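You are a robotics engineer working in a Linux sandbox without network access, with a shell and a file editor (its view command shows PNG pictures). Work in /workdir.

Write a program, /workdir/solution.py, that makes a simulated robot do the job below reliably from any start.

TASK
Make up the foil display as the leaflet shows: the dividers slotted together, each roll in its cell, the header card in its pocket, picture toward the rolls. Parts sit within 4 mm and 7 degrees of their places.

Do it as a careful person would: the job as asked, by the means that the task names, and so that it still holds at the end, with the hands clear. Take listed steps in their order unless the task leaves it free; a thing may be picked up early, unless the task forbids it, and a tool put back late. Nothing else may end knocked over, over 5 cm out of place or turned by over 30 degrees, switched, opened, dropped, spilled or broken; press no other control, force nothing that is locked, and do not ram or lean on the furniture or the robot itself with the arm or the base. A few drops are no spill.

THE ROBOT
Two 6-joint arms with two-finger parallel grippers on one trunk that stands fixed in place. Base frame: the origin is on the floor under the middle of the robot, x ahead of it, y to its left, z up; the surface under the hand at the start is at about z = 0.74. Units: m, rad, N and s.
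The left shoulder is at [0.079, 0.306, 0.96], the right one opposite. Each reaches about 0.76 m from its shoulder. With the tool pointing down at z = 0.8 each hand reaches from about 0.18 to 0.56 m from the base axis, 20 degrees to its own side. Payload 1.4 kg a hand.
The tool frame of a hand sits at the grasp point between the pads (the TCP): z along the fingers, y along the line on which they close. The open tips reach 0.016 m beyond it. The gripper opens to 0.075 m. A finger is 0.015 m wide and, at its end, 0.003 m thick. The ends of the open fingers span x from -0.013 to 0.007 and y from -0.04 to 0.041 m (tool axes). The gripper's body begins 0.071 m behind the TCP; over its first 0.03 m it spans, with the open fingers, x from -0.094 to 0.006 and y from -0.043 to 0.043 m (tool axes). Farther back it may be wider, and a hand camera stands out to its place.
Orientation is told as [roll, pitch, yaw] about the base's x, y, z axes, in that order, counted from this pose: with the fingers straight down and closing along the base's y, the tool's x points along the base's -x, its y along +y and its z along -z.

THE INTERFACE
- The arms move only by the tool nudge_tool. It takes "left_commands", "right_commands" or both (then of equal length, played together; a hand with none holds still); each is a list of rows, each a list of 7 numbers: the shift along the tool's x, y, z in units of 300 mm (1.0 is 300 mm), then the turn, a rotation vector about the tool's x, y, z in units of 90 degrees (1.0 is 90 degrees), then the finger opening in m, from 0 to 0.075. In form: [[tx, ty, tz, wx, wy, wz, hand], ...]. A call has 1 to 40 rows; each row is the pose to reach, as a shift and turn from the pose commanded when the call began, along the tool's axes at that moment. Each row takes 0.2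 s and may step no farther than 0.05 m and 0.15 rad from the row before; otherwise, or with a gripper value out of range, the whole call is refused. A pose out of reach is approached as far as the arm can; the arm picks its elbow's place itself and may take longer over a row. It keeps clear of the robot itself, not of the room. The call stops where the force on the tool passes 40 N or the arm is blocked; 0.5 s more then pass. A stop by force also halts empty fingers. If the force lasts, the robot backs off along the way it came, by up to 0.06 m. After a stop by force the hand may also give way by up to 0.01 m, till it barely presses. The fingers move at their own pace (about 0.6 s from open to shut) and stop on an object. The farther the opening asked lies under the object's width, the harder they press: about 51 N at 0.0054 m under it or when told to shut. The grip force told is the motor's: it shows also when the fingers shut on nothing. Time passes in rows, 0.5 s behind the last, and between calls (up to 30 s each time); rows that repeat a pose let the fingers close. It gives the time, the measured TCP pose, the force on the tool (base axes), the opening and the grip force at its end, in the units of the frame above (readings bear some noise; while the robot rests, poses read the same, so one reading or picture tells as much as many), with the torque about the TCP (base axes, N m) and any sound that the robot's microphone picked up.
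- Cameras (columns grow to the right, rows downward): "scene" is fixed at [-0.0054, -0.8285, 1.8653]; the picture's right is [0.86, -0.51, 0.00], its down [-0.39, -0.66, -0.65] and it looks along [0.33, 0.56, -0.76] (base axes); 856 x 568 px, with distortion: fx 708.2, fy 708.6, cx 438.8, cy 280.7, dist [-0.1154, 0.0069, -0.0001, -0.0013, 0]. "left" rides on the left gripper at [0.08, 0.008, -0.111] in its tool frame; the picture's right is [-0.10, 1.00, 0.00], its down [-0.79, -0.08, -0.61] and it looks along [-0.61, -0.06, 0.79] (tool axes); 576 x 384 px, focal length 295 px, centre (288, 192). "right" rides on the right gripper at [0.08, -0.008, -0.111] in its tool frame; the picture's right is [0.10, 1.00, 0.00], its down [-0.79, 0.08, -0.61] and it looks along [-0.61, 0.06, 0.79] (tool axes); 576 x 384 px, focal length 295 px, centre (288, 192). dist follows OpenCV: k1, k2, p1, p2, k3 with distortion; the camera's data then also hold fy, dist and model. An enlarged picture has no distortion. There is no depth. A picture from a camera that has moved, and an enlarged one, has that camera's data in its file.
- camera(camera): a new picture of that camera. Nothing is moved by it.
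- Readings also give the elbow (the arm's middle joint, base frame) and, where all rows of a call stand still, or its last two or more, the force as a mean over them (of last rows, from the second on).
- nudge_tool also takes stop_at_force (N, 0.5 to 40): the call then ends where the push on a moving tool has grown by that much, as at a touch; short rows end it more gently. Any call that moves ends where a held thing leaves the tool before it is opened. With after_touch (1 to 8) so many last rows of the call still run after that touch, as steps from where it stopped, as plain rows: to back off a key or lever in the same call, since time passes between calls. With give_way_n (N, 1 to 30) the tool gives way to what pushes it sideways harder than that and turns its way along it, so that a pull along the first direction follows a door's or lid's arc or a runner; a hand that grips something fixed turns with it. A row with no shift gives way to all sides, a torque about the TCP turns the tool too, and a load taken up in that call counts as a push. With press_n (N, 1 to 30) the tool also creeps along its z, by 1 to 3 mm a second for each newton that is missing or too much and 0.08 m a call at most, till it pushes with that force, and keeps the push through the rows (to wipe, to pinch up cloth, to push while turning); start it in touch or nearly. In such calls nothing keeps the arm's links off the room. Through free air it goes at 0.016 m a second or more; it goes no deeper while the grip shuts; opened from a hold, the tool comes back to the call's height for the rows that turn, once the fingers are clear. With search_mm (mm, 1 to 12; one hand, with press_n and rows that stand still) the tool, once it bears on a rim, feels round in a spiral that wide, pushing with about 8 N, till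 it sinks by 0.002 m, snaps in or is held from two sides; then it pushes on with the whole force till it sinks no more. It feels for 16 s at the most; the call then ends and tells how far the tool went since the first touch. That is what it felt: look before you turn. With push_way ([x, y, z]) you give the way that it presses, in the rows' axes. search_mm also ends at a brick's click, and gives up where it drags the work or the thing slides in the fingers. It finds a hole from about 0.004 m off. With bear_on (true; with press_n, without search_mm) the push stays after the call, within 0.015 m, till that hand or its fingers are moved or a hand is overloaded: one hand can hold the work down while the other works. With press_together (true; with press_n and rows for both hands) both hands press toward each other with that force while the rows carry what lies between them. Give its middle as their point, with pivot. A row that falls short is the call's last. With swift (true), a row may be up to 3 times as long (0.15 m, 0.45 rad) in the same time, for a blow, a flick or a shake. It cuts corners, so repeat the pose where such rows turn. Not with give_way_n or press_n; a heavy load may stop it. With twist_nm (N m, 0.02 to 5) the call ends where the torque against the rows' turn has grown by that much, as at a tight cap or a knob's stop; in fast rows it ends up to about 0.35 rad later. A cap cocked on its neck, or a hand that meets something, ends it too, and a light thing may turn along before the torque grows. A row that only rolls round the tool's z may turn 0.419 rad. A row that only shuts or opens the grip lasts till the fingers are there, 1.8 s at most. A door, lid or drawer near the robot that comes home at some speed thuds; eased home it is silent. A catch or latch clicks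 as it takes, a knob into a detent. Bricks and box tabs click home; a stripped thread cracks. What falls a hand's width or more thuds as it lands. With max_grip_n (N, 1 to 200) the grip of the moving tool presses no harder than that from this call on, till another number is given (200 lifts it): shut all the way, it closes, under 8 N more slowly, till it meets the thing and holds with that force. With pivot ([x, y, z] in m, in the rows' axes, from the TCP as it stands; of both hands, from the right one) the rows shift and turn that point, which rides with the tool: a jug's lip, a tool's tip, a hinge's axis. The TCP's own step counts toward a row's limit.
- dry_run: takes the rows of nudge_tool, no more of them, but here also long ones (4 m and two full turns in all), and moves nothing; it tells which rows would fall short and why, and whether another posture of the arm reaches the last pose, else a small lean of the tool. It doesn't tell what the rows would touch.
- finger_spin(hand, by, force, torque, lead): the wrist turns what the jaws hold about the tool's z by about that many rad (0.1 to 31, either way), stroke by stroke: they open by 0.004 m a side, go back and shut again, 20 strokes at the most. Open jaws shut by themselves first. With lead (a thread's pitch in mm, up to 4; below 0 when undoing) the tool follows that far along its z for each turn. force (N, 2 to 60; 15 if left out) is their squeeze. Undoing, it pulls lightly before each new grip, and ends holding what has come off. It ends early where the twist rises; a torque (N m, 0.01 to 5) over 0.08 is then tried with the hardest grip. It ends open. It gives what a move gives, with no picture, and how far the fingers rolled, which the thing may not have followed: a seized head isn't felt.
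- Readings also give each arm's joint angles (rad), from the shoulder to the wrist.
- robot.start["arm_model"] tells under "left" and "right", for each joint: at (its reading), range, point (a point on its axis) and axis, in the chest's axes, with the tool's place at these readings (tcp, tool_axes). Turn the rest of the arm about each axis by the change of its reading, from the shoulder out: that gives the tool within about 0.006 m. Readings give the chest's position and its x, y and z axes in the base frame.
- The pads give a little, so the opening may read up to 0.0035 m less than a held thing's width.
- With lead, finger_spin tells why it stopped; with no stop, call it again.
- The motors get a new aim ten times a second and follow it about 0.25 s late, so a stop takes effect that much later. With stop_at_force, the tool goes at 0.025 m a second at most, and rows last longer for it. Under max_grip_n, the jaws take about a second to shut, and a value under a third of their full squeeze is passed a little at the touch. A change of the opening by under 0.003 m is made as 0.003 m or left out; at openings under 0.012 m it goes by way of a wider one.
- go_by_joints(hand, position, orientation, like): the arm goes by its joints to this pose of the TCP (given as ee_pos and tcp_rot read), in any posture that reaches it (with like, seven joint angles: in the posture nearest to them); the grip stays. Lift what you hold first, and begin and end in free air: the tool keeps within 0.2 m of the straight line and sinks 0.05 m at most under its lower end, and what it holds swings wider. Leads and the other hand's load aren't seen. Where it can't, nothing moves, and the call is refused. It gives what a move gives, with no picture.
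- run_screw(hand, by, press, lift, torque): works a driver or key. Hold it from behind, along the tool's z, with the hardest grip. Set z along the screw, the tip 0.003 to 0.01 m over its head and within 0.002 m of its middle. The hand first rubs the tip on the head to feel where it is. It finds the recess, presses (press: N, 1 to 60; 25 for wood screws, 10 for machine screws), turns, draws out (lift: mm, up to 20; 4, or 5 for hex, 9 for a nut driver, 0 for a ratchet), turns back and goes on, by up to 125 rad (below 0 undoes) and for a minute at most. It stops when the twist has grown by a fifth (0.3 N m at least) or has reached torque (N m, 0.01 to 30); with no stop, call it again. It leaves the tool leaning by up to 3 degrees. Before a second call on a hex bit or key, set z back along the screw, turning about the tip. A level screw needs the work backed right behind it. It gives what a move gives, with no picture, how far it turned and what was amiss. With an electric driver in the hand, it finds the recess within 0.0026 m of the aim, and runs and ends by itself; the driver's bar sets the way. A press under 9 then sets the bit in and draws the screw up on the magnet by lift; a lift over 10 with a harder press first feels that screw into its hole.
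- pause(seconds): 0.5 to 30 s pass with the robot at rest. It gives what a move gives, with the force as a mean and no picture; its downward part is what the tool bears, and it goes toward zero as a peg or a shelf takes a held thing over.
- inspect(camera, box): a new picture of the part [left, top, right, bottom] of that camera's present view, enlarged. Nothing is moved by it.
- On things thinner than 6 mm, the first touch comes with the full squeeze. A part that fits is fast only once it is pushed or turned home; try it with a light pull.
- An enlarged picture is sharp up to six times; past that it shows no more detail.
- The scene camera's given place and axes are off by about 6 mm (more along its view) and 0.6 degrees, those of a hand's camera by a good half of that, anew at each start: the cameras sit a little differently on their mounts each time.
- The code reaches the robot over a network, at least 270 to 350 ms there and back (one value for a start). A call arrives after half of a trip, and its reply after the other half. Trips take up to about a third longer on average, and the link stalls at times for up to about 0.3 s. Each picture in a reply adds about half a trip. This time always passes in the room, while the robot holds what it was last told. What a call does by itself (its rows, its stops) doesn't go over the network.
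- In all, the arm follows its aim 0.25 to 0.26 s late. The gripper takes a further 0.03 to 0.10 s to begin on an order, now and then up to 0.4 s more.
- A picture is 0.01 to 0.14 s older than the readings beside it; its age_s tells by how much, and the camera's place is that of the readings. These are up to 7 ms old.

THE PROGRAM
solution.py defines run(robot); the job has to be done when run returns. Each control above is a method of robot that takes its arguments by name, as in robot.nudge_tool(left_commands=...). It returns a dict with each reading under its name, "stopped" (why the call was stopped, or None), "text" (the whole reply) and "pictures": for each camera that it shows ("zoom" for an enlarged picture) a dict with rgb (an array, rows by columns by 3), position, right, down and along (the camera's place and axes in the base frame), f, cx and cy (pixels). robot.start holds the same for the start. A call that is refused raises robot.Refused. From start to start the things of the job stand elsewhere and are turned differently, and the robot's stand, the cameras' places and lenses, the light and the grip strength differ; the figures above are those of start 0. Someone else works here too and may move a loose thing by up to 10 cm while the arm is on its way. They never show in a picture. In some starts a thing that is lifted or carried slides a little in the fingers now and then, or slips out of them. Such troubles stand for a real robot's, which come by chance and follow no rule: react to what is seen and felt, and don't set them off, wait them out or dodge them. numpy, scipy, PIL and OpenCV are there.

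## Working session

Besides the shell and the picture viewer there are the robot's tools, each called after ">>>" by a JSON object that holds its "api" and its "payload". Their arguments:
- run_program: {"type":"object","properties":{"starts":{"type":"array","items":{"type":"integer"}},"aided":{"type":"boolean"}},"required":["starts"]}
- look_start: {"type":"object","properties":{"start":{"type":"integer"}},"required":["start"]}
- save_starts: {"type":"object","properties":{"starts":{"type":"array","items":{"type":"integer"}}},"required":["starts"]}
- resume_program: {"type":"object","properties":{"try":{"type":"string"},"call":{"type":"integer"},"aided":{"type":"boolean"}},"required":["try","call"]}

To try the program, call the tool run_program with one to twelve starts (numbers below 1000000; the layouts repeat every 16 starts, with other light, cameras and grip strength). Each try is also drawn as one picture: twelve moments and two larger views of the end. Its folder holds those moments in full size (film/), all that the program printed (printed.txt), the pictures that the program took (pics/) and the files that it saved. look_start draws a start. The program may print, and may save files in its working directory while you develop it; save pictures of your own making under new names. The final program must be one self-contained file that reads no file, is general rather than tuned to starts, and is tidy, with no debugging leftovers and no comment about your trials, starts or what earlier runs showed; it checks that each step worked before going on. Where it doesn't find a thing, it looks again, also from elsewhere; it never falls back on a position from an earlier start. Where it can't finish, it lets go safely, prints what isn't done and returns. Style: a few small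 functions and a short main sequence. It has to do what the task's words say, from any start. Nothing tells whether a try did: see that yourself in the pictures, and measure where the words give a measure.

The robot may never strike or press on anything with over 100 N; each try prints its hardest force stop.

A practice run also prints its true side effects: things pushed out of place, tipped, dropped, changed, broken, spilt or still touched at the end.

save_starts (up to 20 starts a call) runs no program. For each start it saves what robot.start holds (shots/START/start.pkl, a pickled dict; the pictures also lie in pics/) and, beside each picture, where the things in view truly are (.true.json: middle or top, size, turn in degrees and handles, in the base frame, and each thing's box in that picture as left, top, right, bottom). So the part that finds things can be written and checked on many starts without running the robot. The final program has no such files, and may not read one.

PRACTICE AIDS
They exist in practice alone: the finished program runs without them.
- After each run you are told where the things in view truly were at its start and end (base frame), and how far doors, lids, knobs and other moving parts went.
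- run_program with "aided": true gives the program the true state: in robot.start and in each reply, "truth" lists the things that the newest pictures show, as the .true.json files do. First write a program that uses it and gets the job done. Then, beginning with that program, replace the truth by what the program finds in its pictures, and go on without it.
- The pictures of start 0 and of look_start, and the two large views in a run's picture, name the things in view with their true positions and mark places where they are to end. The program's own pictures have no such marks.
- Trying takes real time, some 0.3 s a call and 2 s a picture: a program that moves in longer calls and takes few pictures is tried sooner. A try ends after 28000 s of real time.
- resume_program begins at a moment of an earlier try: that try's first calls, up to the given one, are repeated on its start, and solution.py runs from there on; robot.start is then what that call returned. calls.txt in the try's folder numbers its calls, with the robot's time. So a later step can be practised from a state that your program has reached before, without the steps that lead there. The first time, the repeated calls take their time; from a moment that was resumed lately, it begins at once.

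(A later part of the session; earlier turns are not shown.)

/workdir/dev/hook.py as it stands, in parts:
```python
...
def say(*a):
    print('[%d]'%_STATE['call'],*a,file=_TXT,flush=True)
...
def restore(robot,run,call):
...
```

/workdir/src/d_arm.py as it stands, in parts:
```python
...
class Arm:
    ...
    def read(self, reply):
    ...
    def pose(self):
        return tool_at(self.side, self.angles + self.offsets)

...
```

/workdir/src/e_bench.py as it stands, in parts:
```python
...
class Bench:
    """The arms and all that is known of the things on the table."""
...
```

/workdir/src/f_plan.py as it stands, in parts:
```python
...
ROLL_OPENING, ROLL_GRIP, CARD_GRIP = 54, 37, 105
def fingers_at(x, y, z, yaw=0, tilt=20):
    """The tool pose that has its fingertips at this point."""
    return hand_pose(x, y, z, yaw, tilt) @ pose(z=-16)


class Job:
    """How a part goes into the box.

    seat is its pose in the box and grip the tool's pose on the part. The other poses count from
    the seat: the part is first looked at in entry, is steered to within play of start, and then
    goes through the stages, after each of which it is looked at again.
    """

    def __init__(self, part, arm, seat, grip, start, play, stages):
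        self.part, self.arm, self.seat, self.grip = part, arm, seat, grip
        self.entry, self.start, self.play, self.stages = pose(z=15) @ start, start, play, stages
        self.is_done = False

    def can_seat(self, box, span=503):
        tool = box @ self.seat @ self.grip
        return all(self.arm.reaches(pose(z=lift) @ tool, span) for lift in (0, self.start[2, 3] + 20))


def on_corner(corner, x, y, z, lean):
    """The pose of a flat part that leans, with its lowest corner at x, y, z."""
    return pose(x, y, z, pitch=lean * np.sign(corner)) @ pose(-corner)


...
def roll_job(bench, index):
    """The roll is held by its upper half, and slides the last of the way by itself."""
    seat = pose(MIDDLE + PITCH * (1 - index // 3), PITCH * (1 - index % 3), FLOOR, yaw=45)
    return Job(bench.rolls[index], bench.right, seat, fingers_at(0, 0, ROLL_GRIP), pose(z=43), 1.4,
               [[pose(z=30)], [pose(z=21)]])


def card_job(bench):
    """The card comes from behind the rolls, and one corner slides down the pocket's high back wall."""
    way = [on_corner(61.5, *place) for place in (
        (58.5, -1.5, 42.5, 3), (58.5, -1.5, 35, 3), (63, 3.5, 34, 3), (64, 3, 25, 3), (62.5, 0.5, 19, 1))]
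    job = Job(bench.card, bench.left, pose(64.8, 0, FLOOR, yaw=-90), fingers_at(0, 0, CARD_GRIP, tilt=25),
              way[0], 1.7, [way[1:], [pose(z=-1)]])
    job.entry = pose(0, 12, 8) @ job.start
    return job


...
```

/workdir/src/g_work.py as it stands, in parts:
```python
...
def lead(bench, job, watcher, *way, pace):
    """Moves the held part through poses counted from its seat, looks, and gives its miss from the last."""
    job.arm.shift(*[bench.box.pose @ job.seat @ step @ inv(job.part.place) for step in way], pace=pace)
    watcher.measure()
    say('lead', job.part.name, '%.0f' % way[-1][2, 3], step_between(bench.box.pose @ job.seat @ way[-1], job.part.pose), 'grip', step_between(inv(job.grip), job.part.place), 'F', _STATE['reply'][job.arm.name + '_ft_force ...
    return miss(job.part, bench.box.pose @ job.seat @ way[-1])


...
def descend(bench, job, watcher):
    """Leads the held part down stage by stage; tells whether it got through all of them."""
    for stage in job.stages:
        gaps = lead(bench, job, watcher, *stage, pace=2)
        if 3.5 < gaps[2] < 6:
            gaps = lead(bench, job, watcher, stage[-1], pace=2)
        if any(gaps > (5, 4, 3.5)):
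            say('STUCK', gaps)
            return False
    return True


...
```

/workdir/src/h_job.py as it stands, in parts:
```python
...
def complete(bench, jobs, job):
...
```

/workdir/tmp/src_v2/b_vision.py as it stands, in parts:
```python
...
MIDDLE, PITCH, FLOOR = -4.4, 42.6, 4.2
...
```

```bash
cd /workdir && cat src/e_bench.py src/h_job.py src/z_main.py dev/hook.py; cat tmp/ev.sh tmp/lg.sh; cat dev/x8.py
```

```text
# ---------------------------------------------------------------- the bench

class Bench:
    """The arms and all that is known of the things on the table."""

    def __init__(self, robot):
        self.robot = robot
        self.left, self.right = Arm(robot, "left"), Arm(robot, "right")
        self.box, self.rest, self.card = make_box(), make_rest(), make_card()
        self.dividers = [make_divider(f"divider {index + 1}", index < 2) for index in range(4)]
        self.rolls = [make_roll(colour) for colour in COLOURS]
        for index, part in enumerate(self.dividers + [self.card]):
            part.holder, part.place = self.rest, pose(45 * index - 90, 0, 6, yaw=-90)
        self.homes = {}

    def things(self):
        """Every thing whose pose is known."""
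        every = [self.box, self.rest, self.card] + self.dividers + self.rolls
        return [thing for thing in every if getattr(thing.holder or thing, "place", True) is not None]

    def other(self, arm):
        return self.right if arm is self.left else self.left

    def group(self, base):
        """A base with the parts that stand in it, each with its place."""
        parts = self.dividers + self.rolls + [self.card]
        return [(base, np.eye(4))] + [(part, part.place) for part in parts if part.holder is base]

    def scene(self, *without):
        return [(thing, thing.pose) for thing in self.things() if thing not in without]

    def look(self, arm, points=None, window=None):
        """A picture by that arm's camera, enlarged on the points or on a window of pixels."""
        camera = arm.pose @ arm.mount
        if points is not None:
            seen = apply(inv(camera), points)
            pixels = arm.focal * seen[:, :2] / np.maximum(seen[:, 2:], 1) + arm.centre
            low = np.clip(pixels.min(0) - 15, 0, [480, 320])
            window = np.r_[low, np.clip(pixels.max(0) + 15, low + [96, 64], [576, 384])]
        if window is None:
            picture = self.robot.camera(camera=arm.name)["pictures"][arm.name]
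        else:
            picture = self.robot.inspect(camera=arm.name, box=[int(edge) for edge in window])["pictures"]["zoom"]
        return View(picture, camera, self.left.hulls() + self.right.hulls())

    def park(self, arm):
        home = hand_pose(270, 320 * arm.side, TRAVEL + 50, tilt=15)
        if norm(step_between(arm.pose, home)) > 20:
            arm.travel(home)


def match(bench, view, base, guess, doubt, **options):
    """Fits a thing, with the dividers that stand in it, to a view; other parts have too much play to count."""
    group = [(body, place) for body, place in bench.group(base) if body is base or body in bench.dividers]
    others = [] if base.place is None else bench.scene(*dict(group))
    return fit([view], group, guess, doubt, [(body, guess @ inv(base.pose) @ at) for body, at in others], **options)


def sight(bench, view, thing, guess, doubt):
    """Where the view shows a thing that should be near the guess."""
    where, share = match(bench, view, thing, guess, doubt)
    if share < 0.5:
        raise Trouble(f"the {thing.name} is not where it was")
    return where


def hunt(bench, arm, base):
    """Searches the table for the box or the rest, from one place after another."""
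    across = 0 if base is bench.box else 250
    places = [(x, y + across) for x, y in ((480, 0), (390, 0), (560, 0), (450, 110), (450, -110))]
    arm.opening = 75
    for x, y in places if base.place is None else [base.pose[:2, 3]] + places:
        target = np.array([x, y, TABLE + 20])
        arm.travel(arm.vantage(target, 440, arm.azimuth(target), 15))
        view = bench.look(arm)
        guess, score = search(view, bench.group(base), (270, 700, across - 200, across + 200), range(-64, 65, 8))
        if score > 0.45:
            where, share = max((match(bench, view, base, start, (12, 12, 15, 4, 4, 5), enough=0.8)
                                for start in (guess, guess @ pose(yaw=-90 * np.sign(bearing(guess[:, 0]))))),
                               key=lambda result: result[1])
            if share > 0.55:
                return base.put(where)
    raise Trouble(f"the {base.name} is not to be seen")


def find_fingertips(views, mount):
    """The rays to the two open fingertips, which are what stays dark in all of the views."""
    grey, rays = np.max([view.rgb.mean(2) for view in views], 0), []
    for centre in views[0].pixels(apply(inv(mount), FINGERTIPS)):
        grid = centre + np.stack(np.meshgrid(*[np.arange(-40, 40, 0.25)] * 2), -1)
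        patch = np.uint8(sample(grey, grid))
        labels = cv2.connectedComponents(cv2.threshold(patch, 0, 1, cv2.THRESH_BINARY_INV | cv2.THRESH_OTSU)[1])[1]
        rows, columns = np.nonzero(labels == np.bincount(labels[labels > 0]).argmax())
        apex = grid[rows, columns][rows < rows.min() + 12].mean(0)
        rays.append(views[0].rays(apex))
    return np.array(rays)


def solve_offsets(bench, sightings, mounts, fingertips):
    """Sets the joint offsets, camera mounts and box pose that best explain the sightings; gives the worst miss."""
    first = bench.box.pose

    def misses(values):
        bench.box.put(pose(*(first[:2, 3] + 50 * values[:2]), TABLE, bearing(first[:, 0]) + 10 * values[2]))
        rows = []
        for arm, own in zip(mounts, values[3:].reshape(-1, 12)):
            arm.offsets = own[:6] * [2, 2, 2, 4, 3, 3]
            arm.mount = mounts[arm] @ from_step(own[6:] * [3, 3, 5, 0.35, 0.35, 0.35])
            if arm in fingertips:
                seen = apply(inv(arm.mount), FINGERTIPS)
                rows.append((seen / seen[:, 2:] - fingertips[arm]).ravel() / 0.002)
        for arm, angles, seen in sightings:
            where = tool_at(arm.side, angles + arm.offsets) @ arm.mount @ seen
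            rows.append(step_between(bench.box.pose, where) / [1, 1, 1, 0.3, 0.3, 0.3])
        return np.concatenate([values] + rows)

    values = least_squares(misses, np.zeros(3 + 12 * len(mounts)), ftol=1e-3).x
    return np.abs(misses(values)[len(values):]).max()


def calibrate(bench):
    """Learns where the hands truly are by looking at the box from many postures."""
    mounts = {arm: arm.mount for arm in (bench.right, bench.left)}
    for _ in range(3):
        sightings, fingertips = [], {}
        for arm, other in itertools.permutations(mounts):
            bench.park(other)
            hunt(bench, arm, bench.box)
            views = []
            for turn, tilt, distance in ((0, 25, 420), (45, 20, 360), (40, 5, 330), (0, 40, 420), (0, 5, 330),
                                         (-50, 5, 330), (-35, 25, 380)):
                target = bench.box.pose[:3, 3] + [0, 0, 20]
                arm.go(arm.vantage(target, distance, arm.azimuth(target) + turn * arm.side, tilt))
                views.append(bench.look(arm, window=(144, 0, 432, 192)))
                where, share = fit(views[-1:], bench.group(bench.box), bench.box.pose, (12, 12, 12, 3, 3, 3),
                                   enough=0.8, tries=16)
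                if share > 0.65:
                    sightings.append((arm, arm.angles, inv(views[-1].camera) @ where))
                    solve_offsets(bench, sightings, mounts, fingertips)
            fingertips[arm] = find_fingertips(views, mounts[arm])
        enough = all(sum(sighting[0] is arm for sighting in sightings) >= 4 for arm in mounts)
        if enough and solve_offsets(bench, sightings, mounts, fingertips) < 8:
            return
    raise Trouble("the hands could not be calibrated")



# ---------------------------------------------------------------- the job

def take_stock(bench, job, is_thorough):
    """After a mishap: lifts the hands and finds the things anew."""
    part, near = job.part, job.arm.pose[:2, 3]
    if part.holder is job.arm and not job.arm.holds(part):
        part.put(None)
    for arm in (job.arm, bench.other(job.arm)):
        if part.holder is not arm:
            let_go(arm, min(arm.width + 10, 75) if arm.opening == 0 else arm.opening)
        bench.park(arm)
    idle = bench.other(job.arm)
    hunt(bench, idle, bench.box)
    if part.holder is job.arm:
        return
    if part.holder is not bench.rest:
        check_seat(bench, job, find(bench, idle, bench.box, (25, -25)))
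    if not part.is_round:
        bench.park(idle)
        hunt(bench, bench.left, bench.rest)
    elif not job.is_done:
        part.put(None)
        survey(bench)
    if part.place is None or part.holder is None and is_thorough:
        seek(bench, part, near)


def complete(bench, jobs, job):
    for attempt in range(8):
        try:
            if attempt:
                take_stock(bench, job, attempt % 2 == 0)
            if job.part.holder is bench.rest:
                arrange(bench, jobs)
            if not job.is_done:
                if job.part.holder is not job.arm:
                    pick_up(bench, job)
                put_in(bench, job)
        except Trouble as trouble:
            print(f"Trying again: {trouble}.")
            say('TROUBLE', trouble)
        if job.is_done:
            return
    raise Trouble(f"the {job.part.name} could not be put in")


def attempt(step, *arguments):
    """Does a step of the clearing up, and says so if it fails."""
    try:
        step(*arguments)
    except (Trouble, arguments[0].robot.Refused) as trouble:
        print(f"Not done: {trouble}.")


def run(robot):
    bench = Bench(robot)
    jobs = list_jobs(bench)
    try:
        calibrate(bench)
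        hunt(bench, bench.left, bench.rest)
        bench.park(bench.left)
        survey(bench)
        bench.park(bench.right)
        for job in jobs:
            say('JOB', job.part.name)
            complete(bench, jobs, job)
    except (Trouble, robot.Refused) as trouble:
        print(f"Stopped: {trouble}.")
    for job in jobs:
        if job.part.holder is job.arm:
            attempt(set_down, bench, job)
    attempt(Bench.park, bench, bench.right)
    for base in bench.homes:
        attempt(push_back, bench, base)
    for arm in (bench.left, bench.right):
        attempt(Bench.park, bench, arm)
    missing = [job.part.name for job in jobs if not job.is_done]
    print(f"Not put in: {', '.join(missing)}." if missing else "The display is made up.")

# ---- development hooks
import pickle, time, traceback
np.set_printoptions(precision=1,suppress=True,linewidth=200)
_LOG=[];_TXT=open('log.txt','w');_STATE={'call':0,'truth':{}}
def say(*a):
    print('[%d]'%_STATE['call'],*a,file=_TXT,flush=True)
class _Robot:
    def __init__(s,r): s.r=r;s.start=r.start;s.Refused=r.Refused
    def __getattr__(s,n):
        f=getattr(s.r,n)
        def g(**k):
            _snap();o=f(**k);_STATE['call']+=1
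            if o.get('truth'): _STATE['truth']=o['truth']
            if n in('camera','inspect') and 'arms' in _STATE:
                p=list(o['pictures'].values())[0];a=_STATE['arms'][k['camera']]
                d=step_between(a.reading@a._m0,camera_pose(p))
                if norm(d)>2.5: say('  drift',d)
            if 'clock' in o: _STATE['reply']=o
            odd=[l for l in o['text'].split('\n') if n=='nudge_tool' and not l.startswith(('clock','left_','right_','chest','left joints','right joints','stops so far'))]
            if odd or o.get('stopped'): say('TEXT',o.get('stopped'),odd)
            return o
        return g
_View_init=View.__init__
def _vi(s,picture,camera,hulls):
    _View_init(s,picture,camera,hulls);s.id=len(_LOG)
    _LOG.append(dict(rgb=cv2.imencode('.jpg',picture['rgb'],[cv2.IMWRITE_JPEG_QUALITY,97,cv2.IMWRITE_JPEG_SAMPLING_FACTOR,cv2.IMWRITE_JPEG_SAMPLING_FACTOR_444])[1],f=picture['f'],cx=picture['cx'],cy=picture['cy'],camera=camera,hulls=hulls,truth=_STATE['truth'],call=_STATE['call'],fits=[]))
View.__init__=_vi
_fit=fit
def fit(views,group,guess,doubt,others=(),**k):
    t=time.time();w,q=_fit(views,group,guess,doubt,others,**k)
    say('fit',group[0][0].name,[v.id for v in views],'q %.2f'%q,'moved',step_between(guess,w),'%.1fs'%(time.time()-t))
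    _LOG[views[0].id]['fits'].append(dict(views=[(v.id,v.camera) for v in views],group=[(b.name,p) for b,p in group],guess=guess,doubt=doubt,others=[(b.name,p) for b,p in others],where=w,q=q))
    return w,q
_search=search
def search(*a):
    w,s=_search(*a);say('search',a[1][0][0].name,a[0].id,'%.2f'%s,w[:2,3],'%.0f'%bearing(w[:,0]));return w,s
_solve=solve_offsets
def solve_offsets(bench,sightings,mounts,tips):
    t=time.time();m=_solve(bench,sightings,mounts,tips)
    if len(tips)==2:
        say('calib miss %.1f n %d %.1fs'%(m,len(sightings),time.time()-t),'box',bench.box.pose[:2,3],'%.1f'%bearing(bench.box.pose[:,0]))
        for a in mounts: say('   ',a.name,a.offsets,'mount',(a.mount-mounts[a])[:3,3],step_between(mounts[a],a.mount)[3:])
        pickle.dump(([(a.name,q,s) for a,q,s in sightings],{a.name:m for a,m in mounts.items()},{a.name:t for a,t in tips.items()}),open('calib.pkl','wb'))
    return m
_run=run
def run(robot):
    try: _run(_Robot(robot))
    except Exception: say(traceback.format_exc());print(traceback.format_exc()[-700:])
    finally: _snap();pickle.dump(_SNAPS,open('states.pkl','wb'));pickle.dump(_LOG,open('views.pkl','wb'));_TXT.close()
_follow=Arm.follow
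def _fo(s,goals,**k):
    j0=s.joints.copy();o=_follow(s,goals,**k);m=step_between(goals[-1],s.pose)
    if norm(m[:3])>12 or norm(m[3:])>3.5 or _STATE.get('verbose'):
        j,sp=joints_for(s.side,goals[-1])
        say('  mv',s.name[0],len(goals),'to',goals[-1][:3,3],'miss',s.pose[:3,3]-goals[-1][:3,3],'dj',s.joints+s.offsets-j,'span %.0f'%sp,'F',np.array(_STATE['reply'][s.name+'_ft_force']),'w %.1f'%s.width,*(['j',j-s.offsets] if norm(m[:3])>8 else []))
    return o
Arm.follow=_fo
_Arm_init=Arm.__init__
def _ai(s,robot,name):
    _Arm_init(s,robot,name);s._m0=s.mount.copy();_STATE.setdefault('arms',{})[name]=s
Arm.__init__=_ai
# state snapshots for resuming
_SNAPS={}
def _snap():
    b=_STATE.get('bench');J=_STATE.get('jobs')
    if b is None or J is None: return
    T=[b.box,b.rest,b.card]+b.dividers+b.rolls
    _SNAPS[_STATE['call']]=dict(arms={a.name:(a.offsets.copy(),a.mount.copy(),a.slack,a.opening,a.command) for a in(b.left,b.right)},
        things={t.name:(t.holder and t.holder.name,t.place) for t in T},jobs=[(j.grip,j.is_done) for j in J],homes={k.name:v for k,v in b.homes.items()})
def restore(robot,run,call):
    st=dict(robot.start);st['pictures']={n:robot.r.camera(camera=n)['pictures'][n] for n in('left','right')};robot.start=st
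    b=Bench(robot);J=list_jobs(b);s=pickle.load(open(f'/workdir/runs/{run}/states.pkl','rb'))[call];_STATE['call']=call+2
    T={t.name:t for t in [b.box,b.rest,b.card,b.left,b.right]+b.dividers+b.rolls}
    for a in(b.left,b.right): a.offsets,a.mount,a.slack,a.opening,a.command=s['arms'][a.name]
    for n,(h,p) in s['things'].items(): T[n].holder,T[n].place=T.get(h),p
    for j,(g,d) in zip(J,s['jobs']): j.grip,j.is_done=g,d
    b.homes={T[k]:v for k,v in s.get('homes',{}).items()}
    return b,J
_list_jobs=list_jobs
def list_jobs(b):
    _STATE['bench']=b;_STATE['jobs']=_list_jobs(b);return _STATE['jobs']
def truth(*names):
    return [(t['name'][:9],np.round(np.array(t['centre'])*1e3),t['yaw'],t['tilt']) for t in _STATE['truth'] if any(n in t['name'] for n in names)]
def restore_old(robot,run,done):
    st=dict(robot.start);st['pictures']={n:robot.r.camera(camera=n)['pictures'][n] for n in('left','right')};robot.start=st
    b=Bench(robot);J=list_jobs(b);S,M,F=pickle.load(open(f'/workdir/runs/{run}/calib.pkl','rb'));A={'left':b.left,'right':b.right}
    S=[(A[n],q,s) for n,q,s in S];b.box.put(levelled(tool_at(S[0][0].side,S[0][1])@M[S[0][0].name]@S[0][2]))
    solve_offsets(b,S,{A[n]:m for n,m in M.items()},{A[n]:m for n,m in F.items()})
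    for j in J[:done]: j.is_done=True;j.part.holder,j.part.place=b.box,j.seat
    return b,J
#!/bin/bash
grep -E "${2:-JOB|TROUBLE|seat|TEXT|seek|rescue|push|Error|mv }" /workdir/runs/$1/log.txt | grep -v "None \['stops so far" | sed 's/  */ /g; s/\[ /[/g' | cut -c1-${3:-170}
#!/bin/bash
# lg.sh RUN from to [width]
awk -F'[][]' -v a=$2 -v b=$3 '$2+0>=a && $2+0<=b' /workdir/runs/$1/log.txt | grep -v "None \['stops so far" | grep -v 'fit .*q \(0.[789]\|1.0\)' | sed 's/  */ /g; s/\[ /[/g' | cut -c1-${4:-150}
def run(robot):
    b,J=restore_old(robot,'024_start8',10)
    b.box.put(pose(419,2,TABLE,3));b.rest.put(pose(373,237,TABLE,-4))
    R=b.right;R.opening=54
    R.move(pose(z=50)@R.aim,pace=6);b.park(R);b.park(b.left)
    hunt(b,b.left,b.box);hunt(b,b.left,b.rest)
    for job in J[10:13]: job.is_done=True
    for job in J[13:]:
        say('JOB',job.part.name);complete(b,J,job)
    b.park(b.right)
    attempt(push_back,b,b.rest,pose(440,233,TABLE,-4));attempt(push_back,b,b.box,pose(500,-20,TABLE,-25))
    b.park(b.left);b.park(b.right)
def attempt(step, *arguments):
    try: step(*arguments)
    except Trouble as trouble: print(trouble)
```

```bash
cd /workdir && for r in 036_start16 036_start20; do grep -E "lead .* roll|STUCK" runs/$r/log.txt | sed 's/  */ /g; s/\[ /[/g; s/grip.*F/F/; s/ roll//; s/lead //' | cut -c1-80 | head -70 | paste - - ; echo; done
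```

```text
[171] STUCK [0.5 3.5 10.2]	[237] gold 58 [-4.6 1.6 0.2 0.8 0.8 -0.2] F -0.1
[240] gold 43 [1.4 -1.6 4.2 -0.2 -1.1 0. ] F 0.8	[243] gold 43 [0.6 1. 0.4 0.4 -0.5 0.3] F 0.0
[246] gold 30 [0.4 -0.5 -0.7 -0. 0.2 0.3] F 0.6	[249] gold 21 [-0.6 0.4 -0.6 -0.1 -0.2 0.4] F 1.0
[266] silver 58 [0.7 1.6 0.9 0.3 0.4 -0.1] F -0.1	[269] silver 43 [0.4 1.2 -0.3 -0.3 -0.2 0.6] F 0.3
[272] silver 30 [3.1 2.7 9.8 0.2 -2.6 0.4] F 13.5	[272] STUCK [3.1 2.7 9.8]
[276] silver 58 [-3.6 3.5 -2.5 0.5 1.1 0.4] F -0.2	[279] silver 43 [-0.2 1.2 -1. 0.2 1. 0.1] F 0.3
[282] silver 30 [0.4 0.2 0.1 -0.3 -0. -0. ] F -0.2	[285] silver 21 [0.3 -1. 2. -0.3 -0.5 -0.2] F 0.1
[302] orange 58 [0.1 1. 1.8 -0.4 -0.9 0.4] F 0.5	[305] orange 43 [0.6 0.4 1.2 0.2 -0.3 0.4] F 0.5
[308] orange 30 [1. 0.4 -0.2 0.3 -1.1 0.4] F -0.5	[311] orange 21 [-0.1 -1.7 -1.1 0.2 -0.5 0.2] F 0.3
[328] red 58 [-1.4 -1.1 0.9 -0.6 0.8 0. ] F 0.0	[331] red 43 [0.6 1.3 -0.3 -0.2 -0.5 0.4] F 0.6
[334] red 43 [0.9 0.7 0.2 0. -0.4 0.3] F -0.2	[337] red 43 [-0.2 0.6 -1.1 0.2 0.1 0.3] F -0.2
[340] red 30 [0.8 -0.2 0. 0. -0.1 0.3] F 0.9	[343] red 21 [0.6 -0.7 0.8 -0.2 -0.3 0.2] F 0.6
[360] pink 58 [-0. 1.4 2.6 0.7 0.3 0. ] F 0.7	[363] pink 43 [-0.3 1.7 -1.2 0.4 0.2 0.2] F 1.1
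[366] pink 43 [1.7 0.8 0.9 0.3 -1.2 0.3] F 0.6	[369] pink 43 [-0.5 -0.5 -0.4 -0.4 -0.3 0.1] F 0.6
[372] pink 30 [0.2 -1.2 -0.1 -0.2 -0.1 0.2] F -0.1	[375] pink 21 [0.9 -0.6 0.6 -0.2 -0.4 0.2] F 0.1
[392] purple 58 [-0.1 -0.3 2. -0.6 0. -0. ] F -0.5	[395] purple 43 [1.6 0.3 1.8 -0.1 0.5 0.1] F 0.4
[398] purple 43 [0.7 0.2 -0. 0. 0.1 0.4] F 0.9	[401] purple 30 [0. -0.1 -1.3 -0.1 0.1 0.3] F -0.2
[404] purple 21 [0.8 0. 1. 0. -0. 0.3] F 0.5	[421] blue 58 [-1.2 0.2 -0.7 -0.4 0.1 0.2] F 0.3
[424] blue 43 [1.1 0.6 0.8 -0.2 0.5 0.4] F 0.1	[427] blue 30 [-0.1 1.3 0.2 0.2 0.1 0.4] F 0.3
[430] blue 21 [0.5 0.2 1.2 0.2 -0.8 0.3] F 0.3	[477] green 58 [-3. -0.1 -2. 1. 0.2 0.5] F -0.9
[480] green 43 [1.6 1.3 1.3 0.1 -0.4 1.1] F 0.7	[483] green 43 [-0.5 -0.2 0.2 -0.5 -0.1 0.3] F 1.0
[486] green 30 [-0.4 0.4 -0.3 -0.2 0.2 0.1] F 0.6	[489] green 21 [0.6 -0.6 0.6 -0.3 0.1 -0. ] F -0.3
[506] black 58 [0.2 0.2 3.6 -0. -0.2 -0.2] F 0.5	[509] black 43 [0.3 0.4 0.8 -0.1 -0.1 -0.1] F 0.9
[512] black 30 [3. 1.2 9.6 1. -0.7 0.3] F 18.8	[512] STUCK [3. 1.2 9.6]
[516] black 58 [-2.8 3.8 -0.1 0.8 0.5 0.4] F -1.0	[519] black 43 [1. 0.4 0.9 0.3 0.1 0.3] F -0.2
[522] black 30 [5.3 0.3 -0.6 -0.4 -2.7 0.3] F 0.4	[522] STUCK [5.3 0.3 0.6]
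[526] black 58 [-8. 2.9 3.2 0.9 2.6 0.2] F 1.0	[529] black 43 [-1.5 -1.5 -1.1 -0.5 0.7 0. ] F 0.1
[532] black 43 [1. 1.1 0. 0.2 0.1 -0. ] F 0.1	[535] black 30 [-0.2 1.7 -0.8 0.5 -0.1 -0.1] F 0.1
[538] black 21 [1. 0.4 0.9 0.3 -0.3 -0.1] F 1.2	[578] STUCK [7.3 5. 20.2]
[607] STUCK [3.3 8.9 1.3]	[620] STUCK [6.3 3.4 20.3]
[657] STUCK [7.6 3. 19.5]	[697] STUCK [6.4 5.8 20.4]
[718] STUCK [7.2 6.2 20.6]	[735] STUCK [3.2 1.5 13.1]
[752] STUCK [4.9 5.8 21. ]	[784] STUCK [6. 5.2 19.7]
[801] STUCK [6. 5.9 20.7]	[814] STUCK [6.2 3.8 21. ]
[831] STUCK [5.6 4.8 20.7]	[867] STUCK [1.7 1.4 12.8]

[221] gold 58 [-1.1 -0.7 -3.4 0.3 1.6 0.3] F -0.2	[224] gold 43 [-3.4 -0.3 -3.9 0.3 1.6 0.2] F 2.1
[227] gold 43 [1.8 0.9 2.6 0.2 -0.3 0.6] F 0.2	[230] gold 43 [-1. 0.8 -1.4 0.2 0.5 0.8] F -0.8
[233] gold 30 [1.3 -0.2 9.7 -0. 0. 0.3] F 8.5	[233] STUCK [1.3 0.2 9.7]
[237] gold 58 [-5.9 -1. 0.7 -0.5 3.3 0.1] F 0.4	[240] gold 43 [-1.4 1. -1. -0.3 0.4 0.2] F 0.2
[243] gold 43 [0.3 0.9 0.6 -0. 0.2 0. ] F 0.4	[246] gold 30 [1.8 0.9 8.3 0.5 2.3 0.2] F 9.0
[246] STUCK [1.8 0.9 8.3]	[250] gold 58 [-1.3 0.1 1.7 0.2 0.7 -0. ] F -0.9
[253] gold 43 [1.6 0.5 4.2 -0.1 0.1 -0. ] F 0.8	[256] gold 43 [-0.2 0.7 -0.8 -0.2 -0.6 0. ] F 0.6
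[259] gold 30 [0.5 0.9 -0.5 -0.4 -1. -0.1] F -0.9	[262] gold 21 [2. -2. 1. -0.5 -1.1 -0.7] F -0.5
[279] silver 58 [0.4 1.5 0.2 -0.8 1.1 -0.4] F 0.3	[282] silver 43 [-0.2 1.8 -1. -0.1 0.3 0.4] F 0.4
[285] silver 43 [-0.3 -0.2 -1.4 0.1 0.3 0.1] F 0.3	[288] silver 30 [1.3 -0. 3.3 0.3 -1.3 0.3] F -0.1
[291] silver 21 [-0.1 -0.1 0.1 0.1 -0.5 0.2] F -1.7	[308] orange 58 [1.1 0.9 3.1 -0.2 0.7 0. ] F 0.2
[311] orange 43 [-0.4 2.4 -0.2 -0.4 0.2 0. ] F -0.7	[314] orange 43 [0.5 -0.6 1.8 -0.2 -0.2 0.2] F 0.0
[317] orange 30 [-0.1 -0.6 -0.6 -0. -0.3 0.1] F 0.1	[320] orange 21 [-0.8 -0.5 -0.6 0. -0. 0.1] F -0.8
[337] red 58 [2.8 0.8 2. 0.1 -0.1 -0.4] F 0.4	[340] red 43 [-1.4 0.8 -2.9 -0.3 1.2 0.3] F 3.0
[343] red 43 [-0.4 1.8 0.8 -0. 0.5 0.4] F 0.2	[346] red 43 [-0.9 0.2 -2.7 0. 0.2 0.2] F -1.0
[349] red 43 [0.8 0.1 1.9 0.1 1. 0.3] F -0.6	[352] red 30 [-1.9 0.5 -5.1 0.1 -0.6 0.7] F -1.6
[355] red 30 [5. 0.1 4.8 0.4 -1.1 -0.3] F -0.7	[355] STUCK [5. 0.1 4.8]
[359] red 58 [-3.9 0.1 0.6 0.1 0.5 -0.2] F -0.9	[362] red 43 [0.3 0.5 3.8 -0. -0.2 -0.1] F 0.3
[365] red 43 [0.7 0.6 0.2 -0.2 -0.1 0. ] F 0.6	[368] red 30 [0.3 0.7 -0.4 -0.2 -0.1 0.1] F 0.2
[371] red 21 [-1. -0.3 0.3 -0.1 0.2 0.1] F 1.0	[388] pink 58 [2.4 1.1 2.6 -0.4 -0.2 0.6] F -0.3
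[391] pink 43 [-0.3 0. -0.1 -0.5 0.3 0.4] F 0.4	[394] pink 30 [0. -0.8 0.3 0. -0.1 0.2] F 0.8
[397] pink 21 [-0.1 -0.9 0.1 0. 0.1 0.3] F 0.0	[414] purple 58 [-0.2 1.4 2.4 0. 0.3 -0.3] F 0.7
[417] purple 43 [1.1 1.5 2.3 0.1 0.3 0.1] F 0.4	[420] purple 43 [0.6 1.5 0. 0.3 0.6 0.4] F 0.8
[423] purple 43 [-0.1 1.1 -0.5 -0.1 0. 0.2] F 0.4	[426] purple 43 [-0. 0.2 0.3 -0. 0.2 0.3] F 0.8
[429] purple 30 [0.1 -0.4 -0.2 -0. 0. 0.3] F 0.3	[432] purple 21 [-0.1 -0.6 0.1 -0.1 -0.2 0.2] F 1.2
[451] blue 58 [1.2 -0.3 1.5 0.5 -0.4 0. ] F 0.6	[454] blue 43 [-0.1 2. 1.1 0.6 1. 0.2] F 0.2
[457] blue 43 [-0.2 1.7 -1.1 0.3 0.2 0.4] F 0.0	[460] blue 43 [-0.3 0.3 0.4 -0. 0.2 0.3] F 0.4
[463] blue 30 [0.7 0.5 -0.5 -0. 0.3 0.3] F 0.0	[466] blue 21 [-1.4 0. -1.8 -0. -0.1 0.2] F -0.5
[483] green 58 [2.9 1.5 4.8 -0.4 -0.6 0.4] F 0.3	[486] green 43 [0.4 -0.1 0. -0.5 -0.2 -0.3] F 0.9
[489] green 30 [-0.2 -1.6 -0.2 -0.7 -0.3 -0.5] F 0.7	[492] green 21 [-0.2 -0.4 -0.5 -0. 0. -0.5] F 0.6
[509] black 58 [0.7 0.7 3.3 -0.6 -0.4 -0. ] F -0.3	[512] black 43 [0.9 1.2 -0.3 -0. 0. 0.4] F 0.8
[515] black 43 [-0.1 0.1 0.6 0.2 -0.1 0.2] F 0.9	[518] black 30 [5.2 0.3 -1.7 0.1 -2.5 0.3] F 1.3
[518] STUCK [5.2 0.3 1.7]	[522] black 58 [-8. 0. 3. 0.1 2.7 0.2] F 0.3
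[525] black 43 [-0.1 -0.8 -0. -0.2 0.6 -0.1] F 0.3	[528] black 30 [-0.6 -1. -0.3 -0.4 -0. -0.1] F 1.3
[531] black 21 [-0.3 -1. -0.1 -0.4 -0. -0.1] F 0.4	
```

```bash
cd /workdir && cp -r src tmp/src_v3 && python3 - <<'E'
import re
p='src/f_plan.py';s=open(p).read()
s=s.replace('''    the seat: the part is first looked at in entry, is steered to within play of start, and then
    goes through the stages, after each of which it is looked at again.
    """

    def __init__(self, part, arm, seat, grip, start, play, stages):
        self.part, self.arm, self.seat, self.grip = part, arm, seat, grip
        self.entry, self.start, self.play, self.stages = pose(z=15) @ start, start, play, stages
        self.is_done = False
''','''    the seat: the part is first looked at in entry, is steered to within play of start, and then
    goes through the stages, after each of which it has to be seen within leeway of its way.
    """

    def __init__(self, part, arm, seat, grip, start, play, stages, leeway=(5, 4, 3.5)):
        self.part, self.arm, self.seat, self.grip = part, arm, seat, grip
        self.entry, self.start, self.play, self.stages = pose(z=15) @ start, start, play, stages
        self.leeway, self.is_done = leeway, False
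''')
s=s.replace('''pose(z=43), 1.4,
               [[pose(z=30)], [pose(z=21)]])''','''pose(z=43), 1.1,
               [[pose(z=30)], [pose(z=21)]], (12, 12, 6))''')
s=s.replace('''    """The card comes from behind the rolls, and one corner slides down the pocket's high back wall."""
    way = [on_corner(61.5, *place) for place in (
        (58.5, -1.5, 42.5, 3), (58.5, -1.5, 35, 3), (63, 3.5, 34, 3), (64, 3, 25, 3), (62.5, 0.5, 19, 1))]
    job = Job(bench.card, bench.left, pose(64.8, 0, FLOOR, yaw=-90), fingers_at(0, 0, CARD_GRIP, tilt=25),
              way[0], 1.7, [way[1:], [pose(z=-1)]])''','''    """One corner is set down behind the rolls and slid into the pocket, and is then drawn against its end."""
    way = [on_corner(61.5, *place) for place in (
        (58, -2, 43, 3.5), (58, -2, 31, 3.5), (58, 4.5, 28.5, 3.5), (58, 2.5, 26, 3.5),
        (65, 1.5, 26, 3.5), (64.5, 1, 22.5, 3.5), (62.5, 0.5, 19, 1))]
    job = Job(bench.card, bench.left, pose(64.8, 0, FLOOR, yaw=-90), fingers_at(0, 0, CARD_GRIP, tilt=25),
              way[0], 1.7, [way[1:4], way[4:], [pose(z=-1)]])''')
open(p,'w').write(s)
p='src/g_work.py';s=open(p).read()
s=s.replace('''        gaps = lead(bench, job, watcher, *stage, pace=2)
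        if 3.5 < gaps[2] < 6:
            gaps = lead(bench, job, watcher, stage[-1], pace=2)
        if any(gaps > (5, 4, 3.5)):''','''        gaps = lead(bench, job, watcher, *stage, pace=1.5)
        if 0 < gaps[2] - job.leeway[2] < 2:
            gaps = lead(bench, job, watcher, stage[-1], pace=1.5)
        if any(gaps > job.leeway):''')
open(p,'w').write(s)
E
cat > dev/x9.py <<'E'
import os
def attempt(step, *arguments):
    try:
        step(*arguments)
    except (Trouble, arguments[0].robot.Refused) as trouble:
        print(f"Not done: {trouble}.")
def run(robot):
    run_,call=open('/workdir/dev/resume.txt').read().split()
    bench,jobs=restore(robot,run_,int(call))
    for job in jobs:
        if not job.is_done:
            say('JOB',job.part.name);complete(bench,jobs,job)
    attempt(Bench.park, bench, bench.right)
    for base in bench.homes:
        attempt(push_back, bench, base)
    for arm in (bench.left, bench.right):
        attempt(Bench.park, bench, arm)
E
./mk.sh; grep -n "JOB header" runs/036_start*/log.txt
```

```text
runs/036_start16/log.txt:485:[542] JOB header card
runs/036_start17/log.txt:588:[611] JOB header card
runs/036_start19/log.txt:510:[550] JOB header card
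runs/036_start20/log.txt:505:[535] JOB header card
```

>>> {"api": "run_program", "payload": {"starts": [19,21,23,24,25,26], "aided": true}}

```text
start 19: the program ran to its end; ended at 1230 s after 637 calls; force stops 0; side effects: none; picture: runs/037_start19/film.png
truly, at the start (base frame, m): display box middle [0.493, 0.035, 0.762], turned -63.0 degrees; slotted divider middle [0.455, 0.201, 0.766], turned -70.0 degrees; slotted divider middle [0.498, 0.216, 0.766], turned -70.0 degrees; slotted divider middle [0.54, 0.231, 0.766], turned -70.0 degrees; slotted divider middle [0.583, 0.246, 0.766], turned -70.0 degrees; header card middle [0.623, 0.26, 0.821], turned -70.0 degrees; gold foil roll middle [0.5, -0.251, 0.772], turned -115.0 degrees; silver foil roll middle [0.396, -0.11, 0.772], turned -94.0 degrees; orange foil roll middle [0.678, -0.136, 0.772], turned -95.0 degrees; red foil roll middle [0.416, -0.269, 0.772], turned -76.0 degrees; pink foil roll middle [0.601, -0.165, 0.772], turned -125.0 degrees; purple foil roll middle [0.529, -0.166, 0.772], turned -87.0 degrees; blue foil roll middle [0.414, -0.205, 0.772], turned -98.0 degrees; green foil roll middle [0.699, -0.232, 0.772], turned -110.0 degrees; black foil roll middle [0.46, -0.094, 0.772], turned -81.0 degrees; small letter t block middle [0.42, 0.59, 0.752], turned -98.0 degrees
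truly, at the end (base frame, m): display box middle [0.472, 0.029, 0.762], turned -60.0 degrees; slotted divider middle [0.487, 0.037, 0.764], turned -60.0 degrees; slotted divider middle [0.45, 0.016, 0.764], turned -60.0 degrees; slotted divider middle [0.479, 0.008, 0.764], turned 30.0 degrees; slotted divider middle [0.458, 0.045, 0.764], turned 31.0 degrees; header card middle [0.528, 0.062, 0.819], turned -60.0 degrees; gold foil roll middle [0.485, 0.086, 0.776], turned -51.0 degrees; silver foil roll middle [0.505, 0.047, 0.776], turned -49.0 degrees; orange foil roll middle [0.528, 0.01, 0.776], turned -54.0 degrees; red foil roll middle [0.449, 0.062, 0.776], turned -5.0 degrees; pink foil roll middle [0.469, 0.028, 0.776], turned -65.0 degrees; purple foil roll middle [0.491, -0.011, 0.776], turned -29.0 degrees; blue foil roll middle [0.412, 0.042, 0.776], turned -37.0 degrees; green foil roll middle [0.434, 0.004, 0.776], turned -40.0 degrees; black foil roll middle [0.452, -0.031, 0.776], turned -22.0 degrees; slotted rest middle [0.533, 0.224, 0.749], turned -71.0 degrees
The display is made up.

start 21: the program ran to its end; ended at 1807 s after 859 calls; force stops 0; side effects: none; picture: runs/037_start21/film.png
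truly, at the start (base frame, m): display box middle [0.532, 0.051, 0.762], turned -79.0 degrees; slotted divider middle [0.438, 0.202, 0.766], turned -64.0 degrees; slotted divider middle [0.478, 0.222, 0.766], turned -64.0 degrees; slotted divider middle [0.519, 0.242, 0.766], turned -64.0 degrees; slotted divider middle [0.559, 0.262, 0.766], turned -64.0 degrees; header card middle [0.597, 0.28, 0.821], turned -64.0 degrees; gold foil roll middle [0.5, -0.304, 0.772], turned -88.0 degrees; silver foil roll middle [0.543, -0.071, 0.772], turned -71.0 degrees; orange foil roll middle [0.607, -0.217, 0.772], turned -70.0 degrees; red foil roll middle [0.406, -0.304, 0.772], turned -91.0 degrees; pink foil roll middle [0.474, -0.093, 0.772], turned -119.0 degrees; purple foil roll middle [0.414, -0.174, 0.772], turned -64.0 degrees; blue foil roll middle [0.329, -0.123, 0.772], turned -94.0 degrees; green foil roll middle [0.594, -0.363, 0.772], turned -114.0 degrees; black foil roll middle [0.612, -0.072, 0.772], turned -62.0 degrees; slotted rest middle [0.519, 0.242, 0.749], turned -64.0 degrees
truly, at the end (base frame, m): display box middle [0.529, 0.051, 0.762], turned -79.0 degrees; slotted divider middle [0.545, 0.053, 0.764], turned -79.0 degrees; slotted divider middle [0.503, 0.046, 0.764], turned -79.0 degrees; slotted divider middle [0.528, 0.029, 0.764], turned 10.0 degrees; slotted divider middle [0.52, 0.071, 0.764], turned 11.0 degrees; header card middle [0.591, 0.275, 0.821], turned -65.0 degrees; gold foil roll middle [0.557, 0.1, 0.776], turned -27.0 degrees; silver foil roll middle [0.565, 0.056, 0.776], turned -42.0 degrees; orange foil roll middle [0.574, 0.015, 0.776], turned -19.0 degrees; red foil roll middle [0.518, 0.09, 0.776], turned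 -35.0 degrees; pink foil roll middle [0.526, 0.051, 0.776], turned -97.0 degrees; purple foil roll middle [0.532, 0.008, 0.776], turned -26.0 degrees; blue foil roll middle [0.333, 0.01, 0.758], turned -139.0 degrees; green foil roll middle [0.594, -0.363, 0.772], turned -114.0 degrees; black foil roll middle [0.612, -0.072, 0.772], turned -62.0 degrees; slotted rest middle [0.506, 0.234, 0.749], turned -65.0 degrees
Trying again: something slipped from the right hand.
Trying again: the blue roll is not to be seen.
Trying again: the blue roll is not to be seen.
Trying again: the blue roll is not to be seen.
Trying again: the blue roll is not to be seen.
Trying again: the blue roll is not to be seen.
Trying again: the blue roll is not to be seen.
Trying again: the blue roll is not to be seen.
Stopped: the blue roll could not be put in.
Not put in: blue roll, green roll, black roll, header card.

start 23: the program ran to its end; ended at 1297 s after 633 calls; force stops 0; side effects: none; picture: runs/037_start23/film.png
truly, at the start (base frame, m): display box middle [0.469, 0.037, 0.762], turned -106.0 degrees; slotted divider middle [0.434, 0.282, 0.766], turned -64.0 degrees; slotted divider middle [0.475, 0.301, 0.766], turned -64.0 degrees; slotted divider middle [0.515, 0.321, 0.766], turned -64.0 degrees; slotted divider middle [0.556, 0.341, 0.766], turned -64.0 degrees; header card middle [0.594, 0.36, 0.821], turned -64.0 degrees; gold foil roll middle [0.508, -0.239, 0.772], turned -90.0 degrees; silver foil roll middle [0.33, -0.119, 0.772], turned -98.0 degrees; orange foil roll middle [0.594, -0.192, 0.772], turned -63.0 degrees; red foil roll middle [0.32, -0.196, 0.772], turned -71.0 degrees; pink foil roll middle [0.604, -0.124, 0.772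], turned -79.0 degrees; purple foil roll middle [0.486, -0.166, 0.772], turned -93.0 degrees; blue foil roll middle [0.391, -0.126, 0.772], turned -90.0 degrees; green foil roll middle [0.45, -0.271, 0.772], turned -96.0 degrees; black foil roll middle [0.485, -0.102, 0.772], turned -109.0 degrees; small letter t block middle [0.37, 0.59, 0.752], turned -98.0 degrees
truly, at the end (base frame, m): display box middle [0.461, 0.049, 0.762], turned -95.0 degrees; slotted divider middle [0.478, 0.047, 0.764], turned -95.0 degrees; slotted divider middle [0.436, 0.052, 0.764], turned -96.0 degrees; slotted divider middle [0.454, 0.028, 0.764], turned -5.0 degrees; slotted divider middle [0.459, 0.071, 0.764], turned -6.0 degrees; header card middle [0.523, 0.044, 0.819], turned -95.0 degrees; gold foil roll middle [0.505, 0.088, 0.776], turned -47.0 degrees; silver foil roll middle [0.498, 0.046, 0.776], turned -95.0 degrees; orange foil roll middle [0.494, 0.001, 0.776], turned -35.0 degrees; red foil roll middle [0.462, 0.093, 0.776], turned -51.0 degrees; pink foil roll middle [0.455, 0.048, 0.776], turned -54.0 degrees; purple foil roll middle [0.454, 0.008, 0.776], turned -112.0 degrees; blue foil roll middle [0.419, 0.097, 0.776], turned -73.0 degrees; green foil roll middle [0.416, 0.055, 0.776], turned -61.0 degrees; black foil roll middle [0.41, 0.01, 0.776], turned -93.0 degrees; slotted rest middle [0.505, 0.313, 0.749], turned -65.0 degrees
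The display is made up.

start 24: the program ran to its end; ended at 4017 s after 1760 calls; force stops 0; side effects: none; picture: runs/037_start24/film.png
truly, at the start (base frame, m): display box middle [0.451, -0.009, 0.762], turned -104.0 degrees; slotted divider middle [0.281, 0.243, 0.766], turned -93.0 degrees; slotted divider middle [0.326, 0.24, 0.766], turned -93.0 degrees; slotted divider middle [0.371, 0.238, 0.766], turned -93.0 degrees; slotted divider middle [0.416, 0.235, 0.766], turned -93.0 degrees; header card middle [0.458, 0.232, 0.821], turned -93.0 degrees; gold foil roll middle [0.461, -0.341, 0.772], turned -80.0 degrees; silver foil roll middle [0.371, -0.135, 0.772], turned -93.0 degrees; orange foil roll middle [0.541, -0.222, 0.772], turned -111.0 degrees; red foil roll middle [0.34, -0.306, 0.772], turned -107.0 degrees; pink foil roll middle [0.548, -0.145, 0.772], turned -95.0 degrees; purple foil roll middle [0.473, -0.278, 0.772], turned -90.0 degrees; blue foil roll middle [0.296, -0.196, 0.772], turned -102.0 degrees; green foil roll middle [0.539, -0.323, 0.772], turned -118.0 degrees; black foil roll middle [0.426, -0.164, 0.772], turned -85.0 degrees; slotted rest middle [0.371, 0.238, 0.749], turned -93.0 degrees
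truly, at the end (base frame, m): display box middle [0.442, 0.0, 0.762], turned -85.0 degrees; slotted divider middle [0.458, 0.002, 0.764], turned -85.0 degrees; slotted divider middle [0.417, -0.001, 0.764], turned -85.0 degrees; slotted divider middle [0.439, -0.021, 0.764], turned 5.0 degrees; slotted divider middle [0.436, 0.022, 0.764], turned 5.0 degrees; header card middle [0.571, 0.001, 0.769], turned -69.0 degrees; gold foil roll middle [0.475, 0.048, 0.777], turned -22.0 degrees; silver foil roll middle [0.477, 0.007, 0.778], turned -10.0 degrees; orange foil roll middle [0.482, -0.04, 0.776], turned -70.0 degrees; red foil roll middle [0.433, 0.042, 0.776], turned -51.0 degrees; pink foil roll middle [0.437, 0.001, 0.776], turned -66.0 degrees; purple foil roll middle [0.441, -0.042, 0.776], turned -41.0 degrees; blue foil roll middle [0.394, 0.04, 0.776], turned -73.0 degrees; green foil roll middle [0.396, -0.001, 0.776], turned -48.0 degrees; black foil roll middle [0.4, -0.048, 0.776], turned -79.0 degrees; slotted rest middle [0.376, 0.237, 0.749], turned -93.0 degrees
Trying again: something slipped from the right hand.
Trying again: the black roll is not where it was.
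Trying again: the header card does not go in.
Trying again: the header card does not go in.
Trying again: the header card does not go in.
Trying again: the header card does not go in.
Trying again: the header card does not go in.
Trying again: the header card does not go in.
Trying again: the header card does not go in.
Trying again: the header card does not go in.
Stopped: the header card could not be put in.
Not put in: header card.

start 25: the program ran to its end; ended at 1660 s after 778 calls; force stops 0; side effects: none; picture: runs/037_start25/film.png
truly, at the start (base frame, m): display box middle [0.447, -0.025, 0.762], turned -125.0 degrees; slotted divider middle [0.313, 0.302, 0.766], turned -116.0 degrees; slotted divider middle [0.353, 0.282, 0.766], turned -116.0 degrees; slotted divider middle [0.394, 0.263, 0.766], turned -116.0 degrees; slotted divider middle [0.434, 0.243, 0.766], turned -116.0 degrees; header card middle [0.473, 0.225, 0.821], turned -116.0 degrees; gold foil roll middle [0.488, -0.353, 0.772], turned -76.0 degrees; silver foil roll middle [0.391, -0.158, 0.772], turned -93.0 degrees; orange foil roll middle [0.566, -0.25, 0.772], turned -76.0 degrees; red foil roll middle [0.285, -0.312, 0.772], turned -67.0 degrees; pink foil roll middle [0.583, -0.05, 0.772], turned -118.0 degrees; purple foil roll middle [0.578, -0.163, 0.772], turned -68.0 degrees; blue foil roll middle [0.299, -0.222, 0.772], turned -98.0 degrees; green foil roll middle [0.662, -0.225, 0.772], turned -64.0 degrees; black foil roll middle [0.461, -0.181, 0.772], turned -118.0 degrees; small letter t block middle [0.37, 0.54, 0.752], turned -98.0 degrees
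truly, at the end (base frame, m): display box middle [0.366, -0.002, 0.762], turned -109.0 degrees; slotted divider middle [0.382, -0.008, 0.764], turned 71.0 degrees; slotted divider middle [0.342, 0.006, 0.764], turned 71.0 degrees; slotted divider middle [0.355, -0.021, 0.764], turned -19.0 degrees; slotted divider middle [0.368, 0.019, 0.764], turned -19.0 degrees; header card middle [0.477, 0.223, 0.821], turned -116.0 degrees; gold foil roll middle [0.415, 0.027, 0.776], turned -47.0 degrees; silver foil roll middle [0.403, -0.014, 0.776], turned -92.0 degrees; orange foil roll middle [0.389, -0.055, 0.776], turned -45.0 degrees; red foil roll middle [0.377, 0.041, 0.776], turned -35.0 degrees; pink foil roll middle [0.361, -0.002, 0.776], turned -116.0 degrees; purple foil roll middle [0.561, -0.077, 0.758], turned 18.0 degrees; blue foil roll middle [0.299, -0.222, 0.772], turned -98.0 degrees; green foil roll middle [0.662, -0.225, 0.772], turned -64.0 degrees; black foil roll middle [0.461, -0.181, 0.772], turned -118.0 degrees; slotted rest middle [0.396, 0.262, 0.749], turned -116.0 degrees
Trying again: the orange roll is not where it was.
Trying again: something slipped from the right hand.
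Trying again: the purple roll is not to be seen.
Trying again: the purple roll is not to be seen.
Trying again: the purple roll is not to be seen.
Trying again: the purple roll is not to be seen.
Trying again: the purple roll is not to be seen.
Trying again: the purple roll is not to be seen.
Trying again: the purple roll is not to be seen.
Stopped: the purple roll could not be put in.
Not done: the box cannot be pushed back.
Not put in: purple roll, blue roll, green roll, black roll, header card.

start 26: the program ran to its end; ended at 1605 s after 771 calls; force stops 0; side effects: none; picture: runs/037_start26/film.png
truly, at the start (base frame, m): display box middle [0.528, -0.066, 0.762], turned -111.0 degrees; slotted divider middle [0.44, 0.171, 0.766], turned -68.0 degrees; slotted divider middle [0.482, 0.188, 0.766], turned -68.0 degrees; slotted divider middle [0.523, 0.205, 0.766], turned -68.0 degrees; slotted divider middle [0.565, 0.222, 0.766], turned -68.0 degrees; header card middle [0.604, 0.238, 0.821], turned -68.0 degrees; gold foil roll middle [0.471, -0.374, 0.772], turned -63.0 degrees; silver foil roll middle [0.296, -0.11, 0.772], turned -81.0 degrees; orange foil roll middle [0.59, -0.272, 0.772], turned -84.0 degrees; red foil roll middle [0.351, -0.363, 0.772], turned -92.0 degrees; pink foil roll middle [0.54, -0.196, 0.772], turned -93.0 degrees; purple foil roll middle [0.534, -0.265, 0.772], turned -97.0 degrees; blue foil roll middle [0.357, -0.199, 0.772], turned -98.0 degrees; green foil roll middle [0.435, -0.287, 0.772], turned -74.0 degrees; black foil roll middle [0.461, -0.195, 0.772], turned -98.0 degrees; small letter t block middle [0.37, 0.49, 0.752], turned -98.0 degrees
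truly, at the end (base frame, m): display box middle [0.52, -0.077, 0.762], turned -91.0 degrees; slotted divider middle [0.537, -0.077, 0.764], turned -91.0 degrees; slotted divider middle [0.494, -0.076, 0.764], turned -91.0 degrees; slotted divider middle [0.515, -0.098, 0.764], turned -1.0 degrees; slotted divider middle [0.516, -0.055, 0.764], turned 0.0 degrees; header card middle [0.587, -0.077, 0.819], turned -91.0 degrees; gold foil roll middle [0.558, -0.034, 0.776], turned -8.0 degrees; silver foil roll middle [0.558, -0.077, 0.776], turned -64.0 degrees; orange foil roll middle [0.556, -0.122, 0.776], turned -42.0 degrees; red foil roll middle [0.515, -0.033, 0.776], turned -33.0 degrees; pink foil roll middle [0.514, -0.077, 0.776], turned -50.0 degrees; purple foil roll middle [0.515, -0.118, 0.776], turned -57.0 degrees; blue foil roll middle [0.472, -0.035, 0.776], turned -74.0 degrees; green foil roll middle [0.474, -0.075, 0.776], turned -32.0 degrees; black foil roll middle [0.471, -0.12, 0.776], turned -67.0 degrees; small letter t block middle [0.37, 0.49, 0.752], turned -98.0 degrees
Trying again: the divider 3 does not go in.
The display is made up.
```

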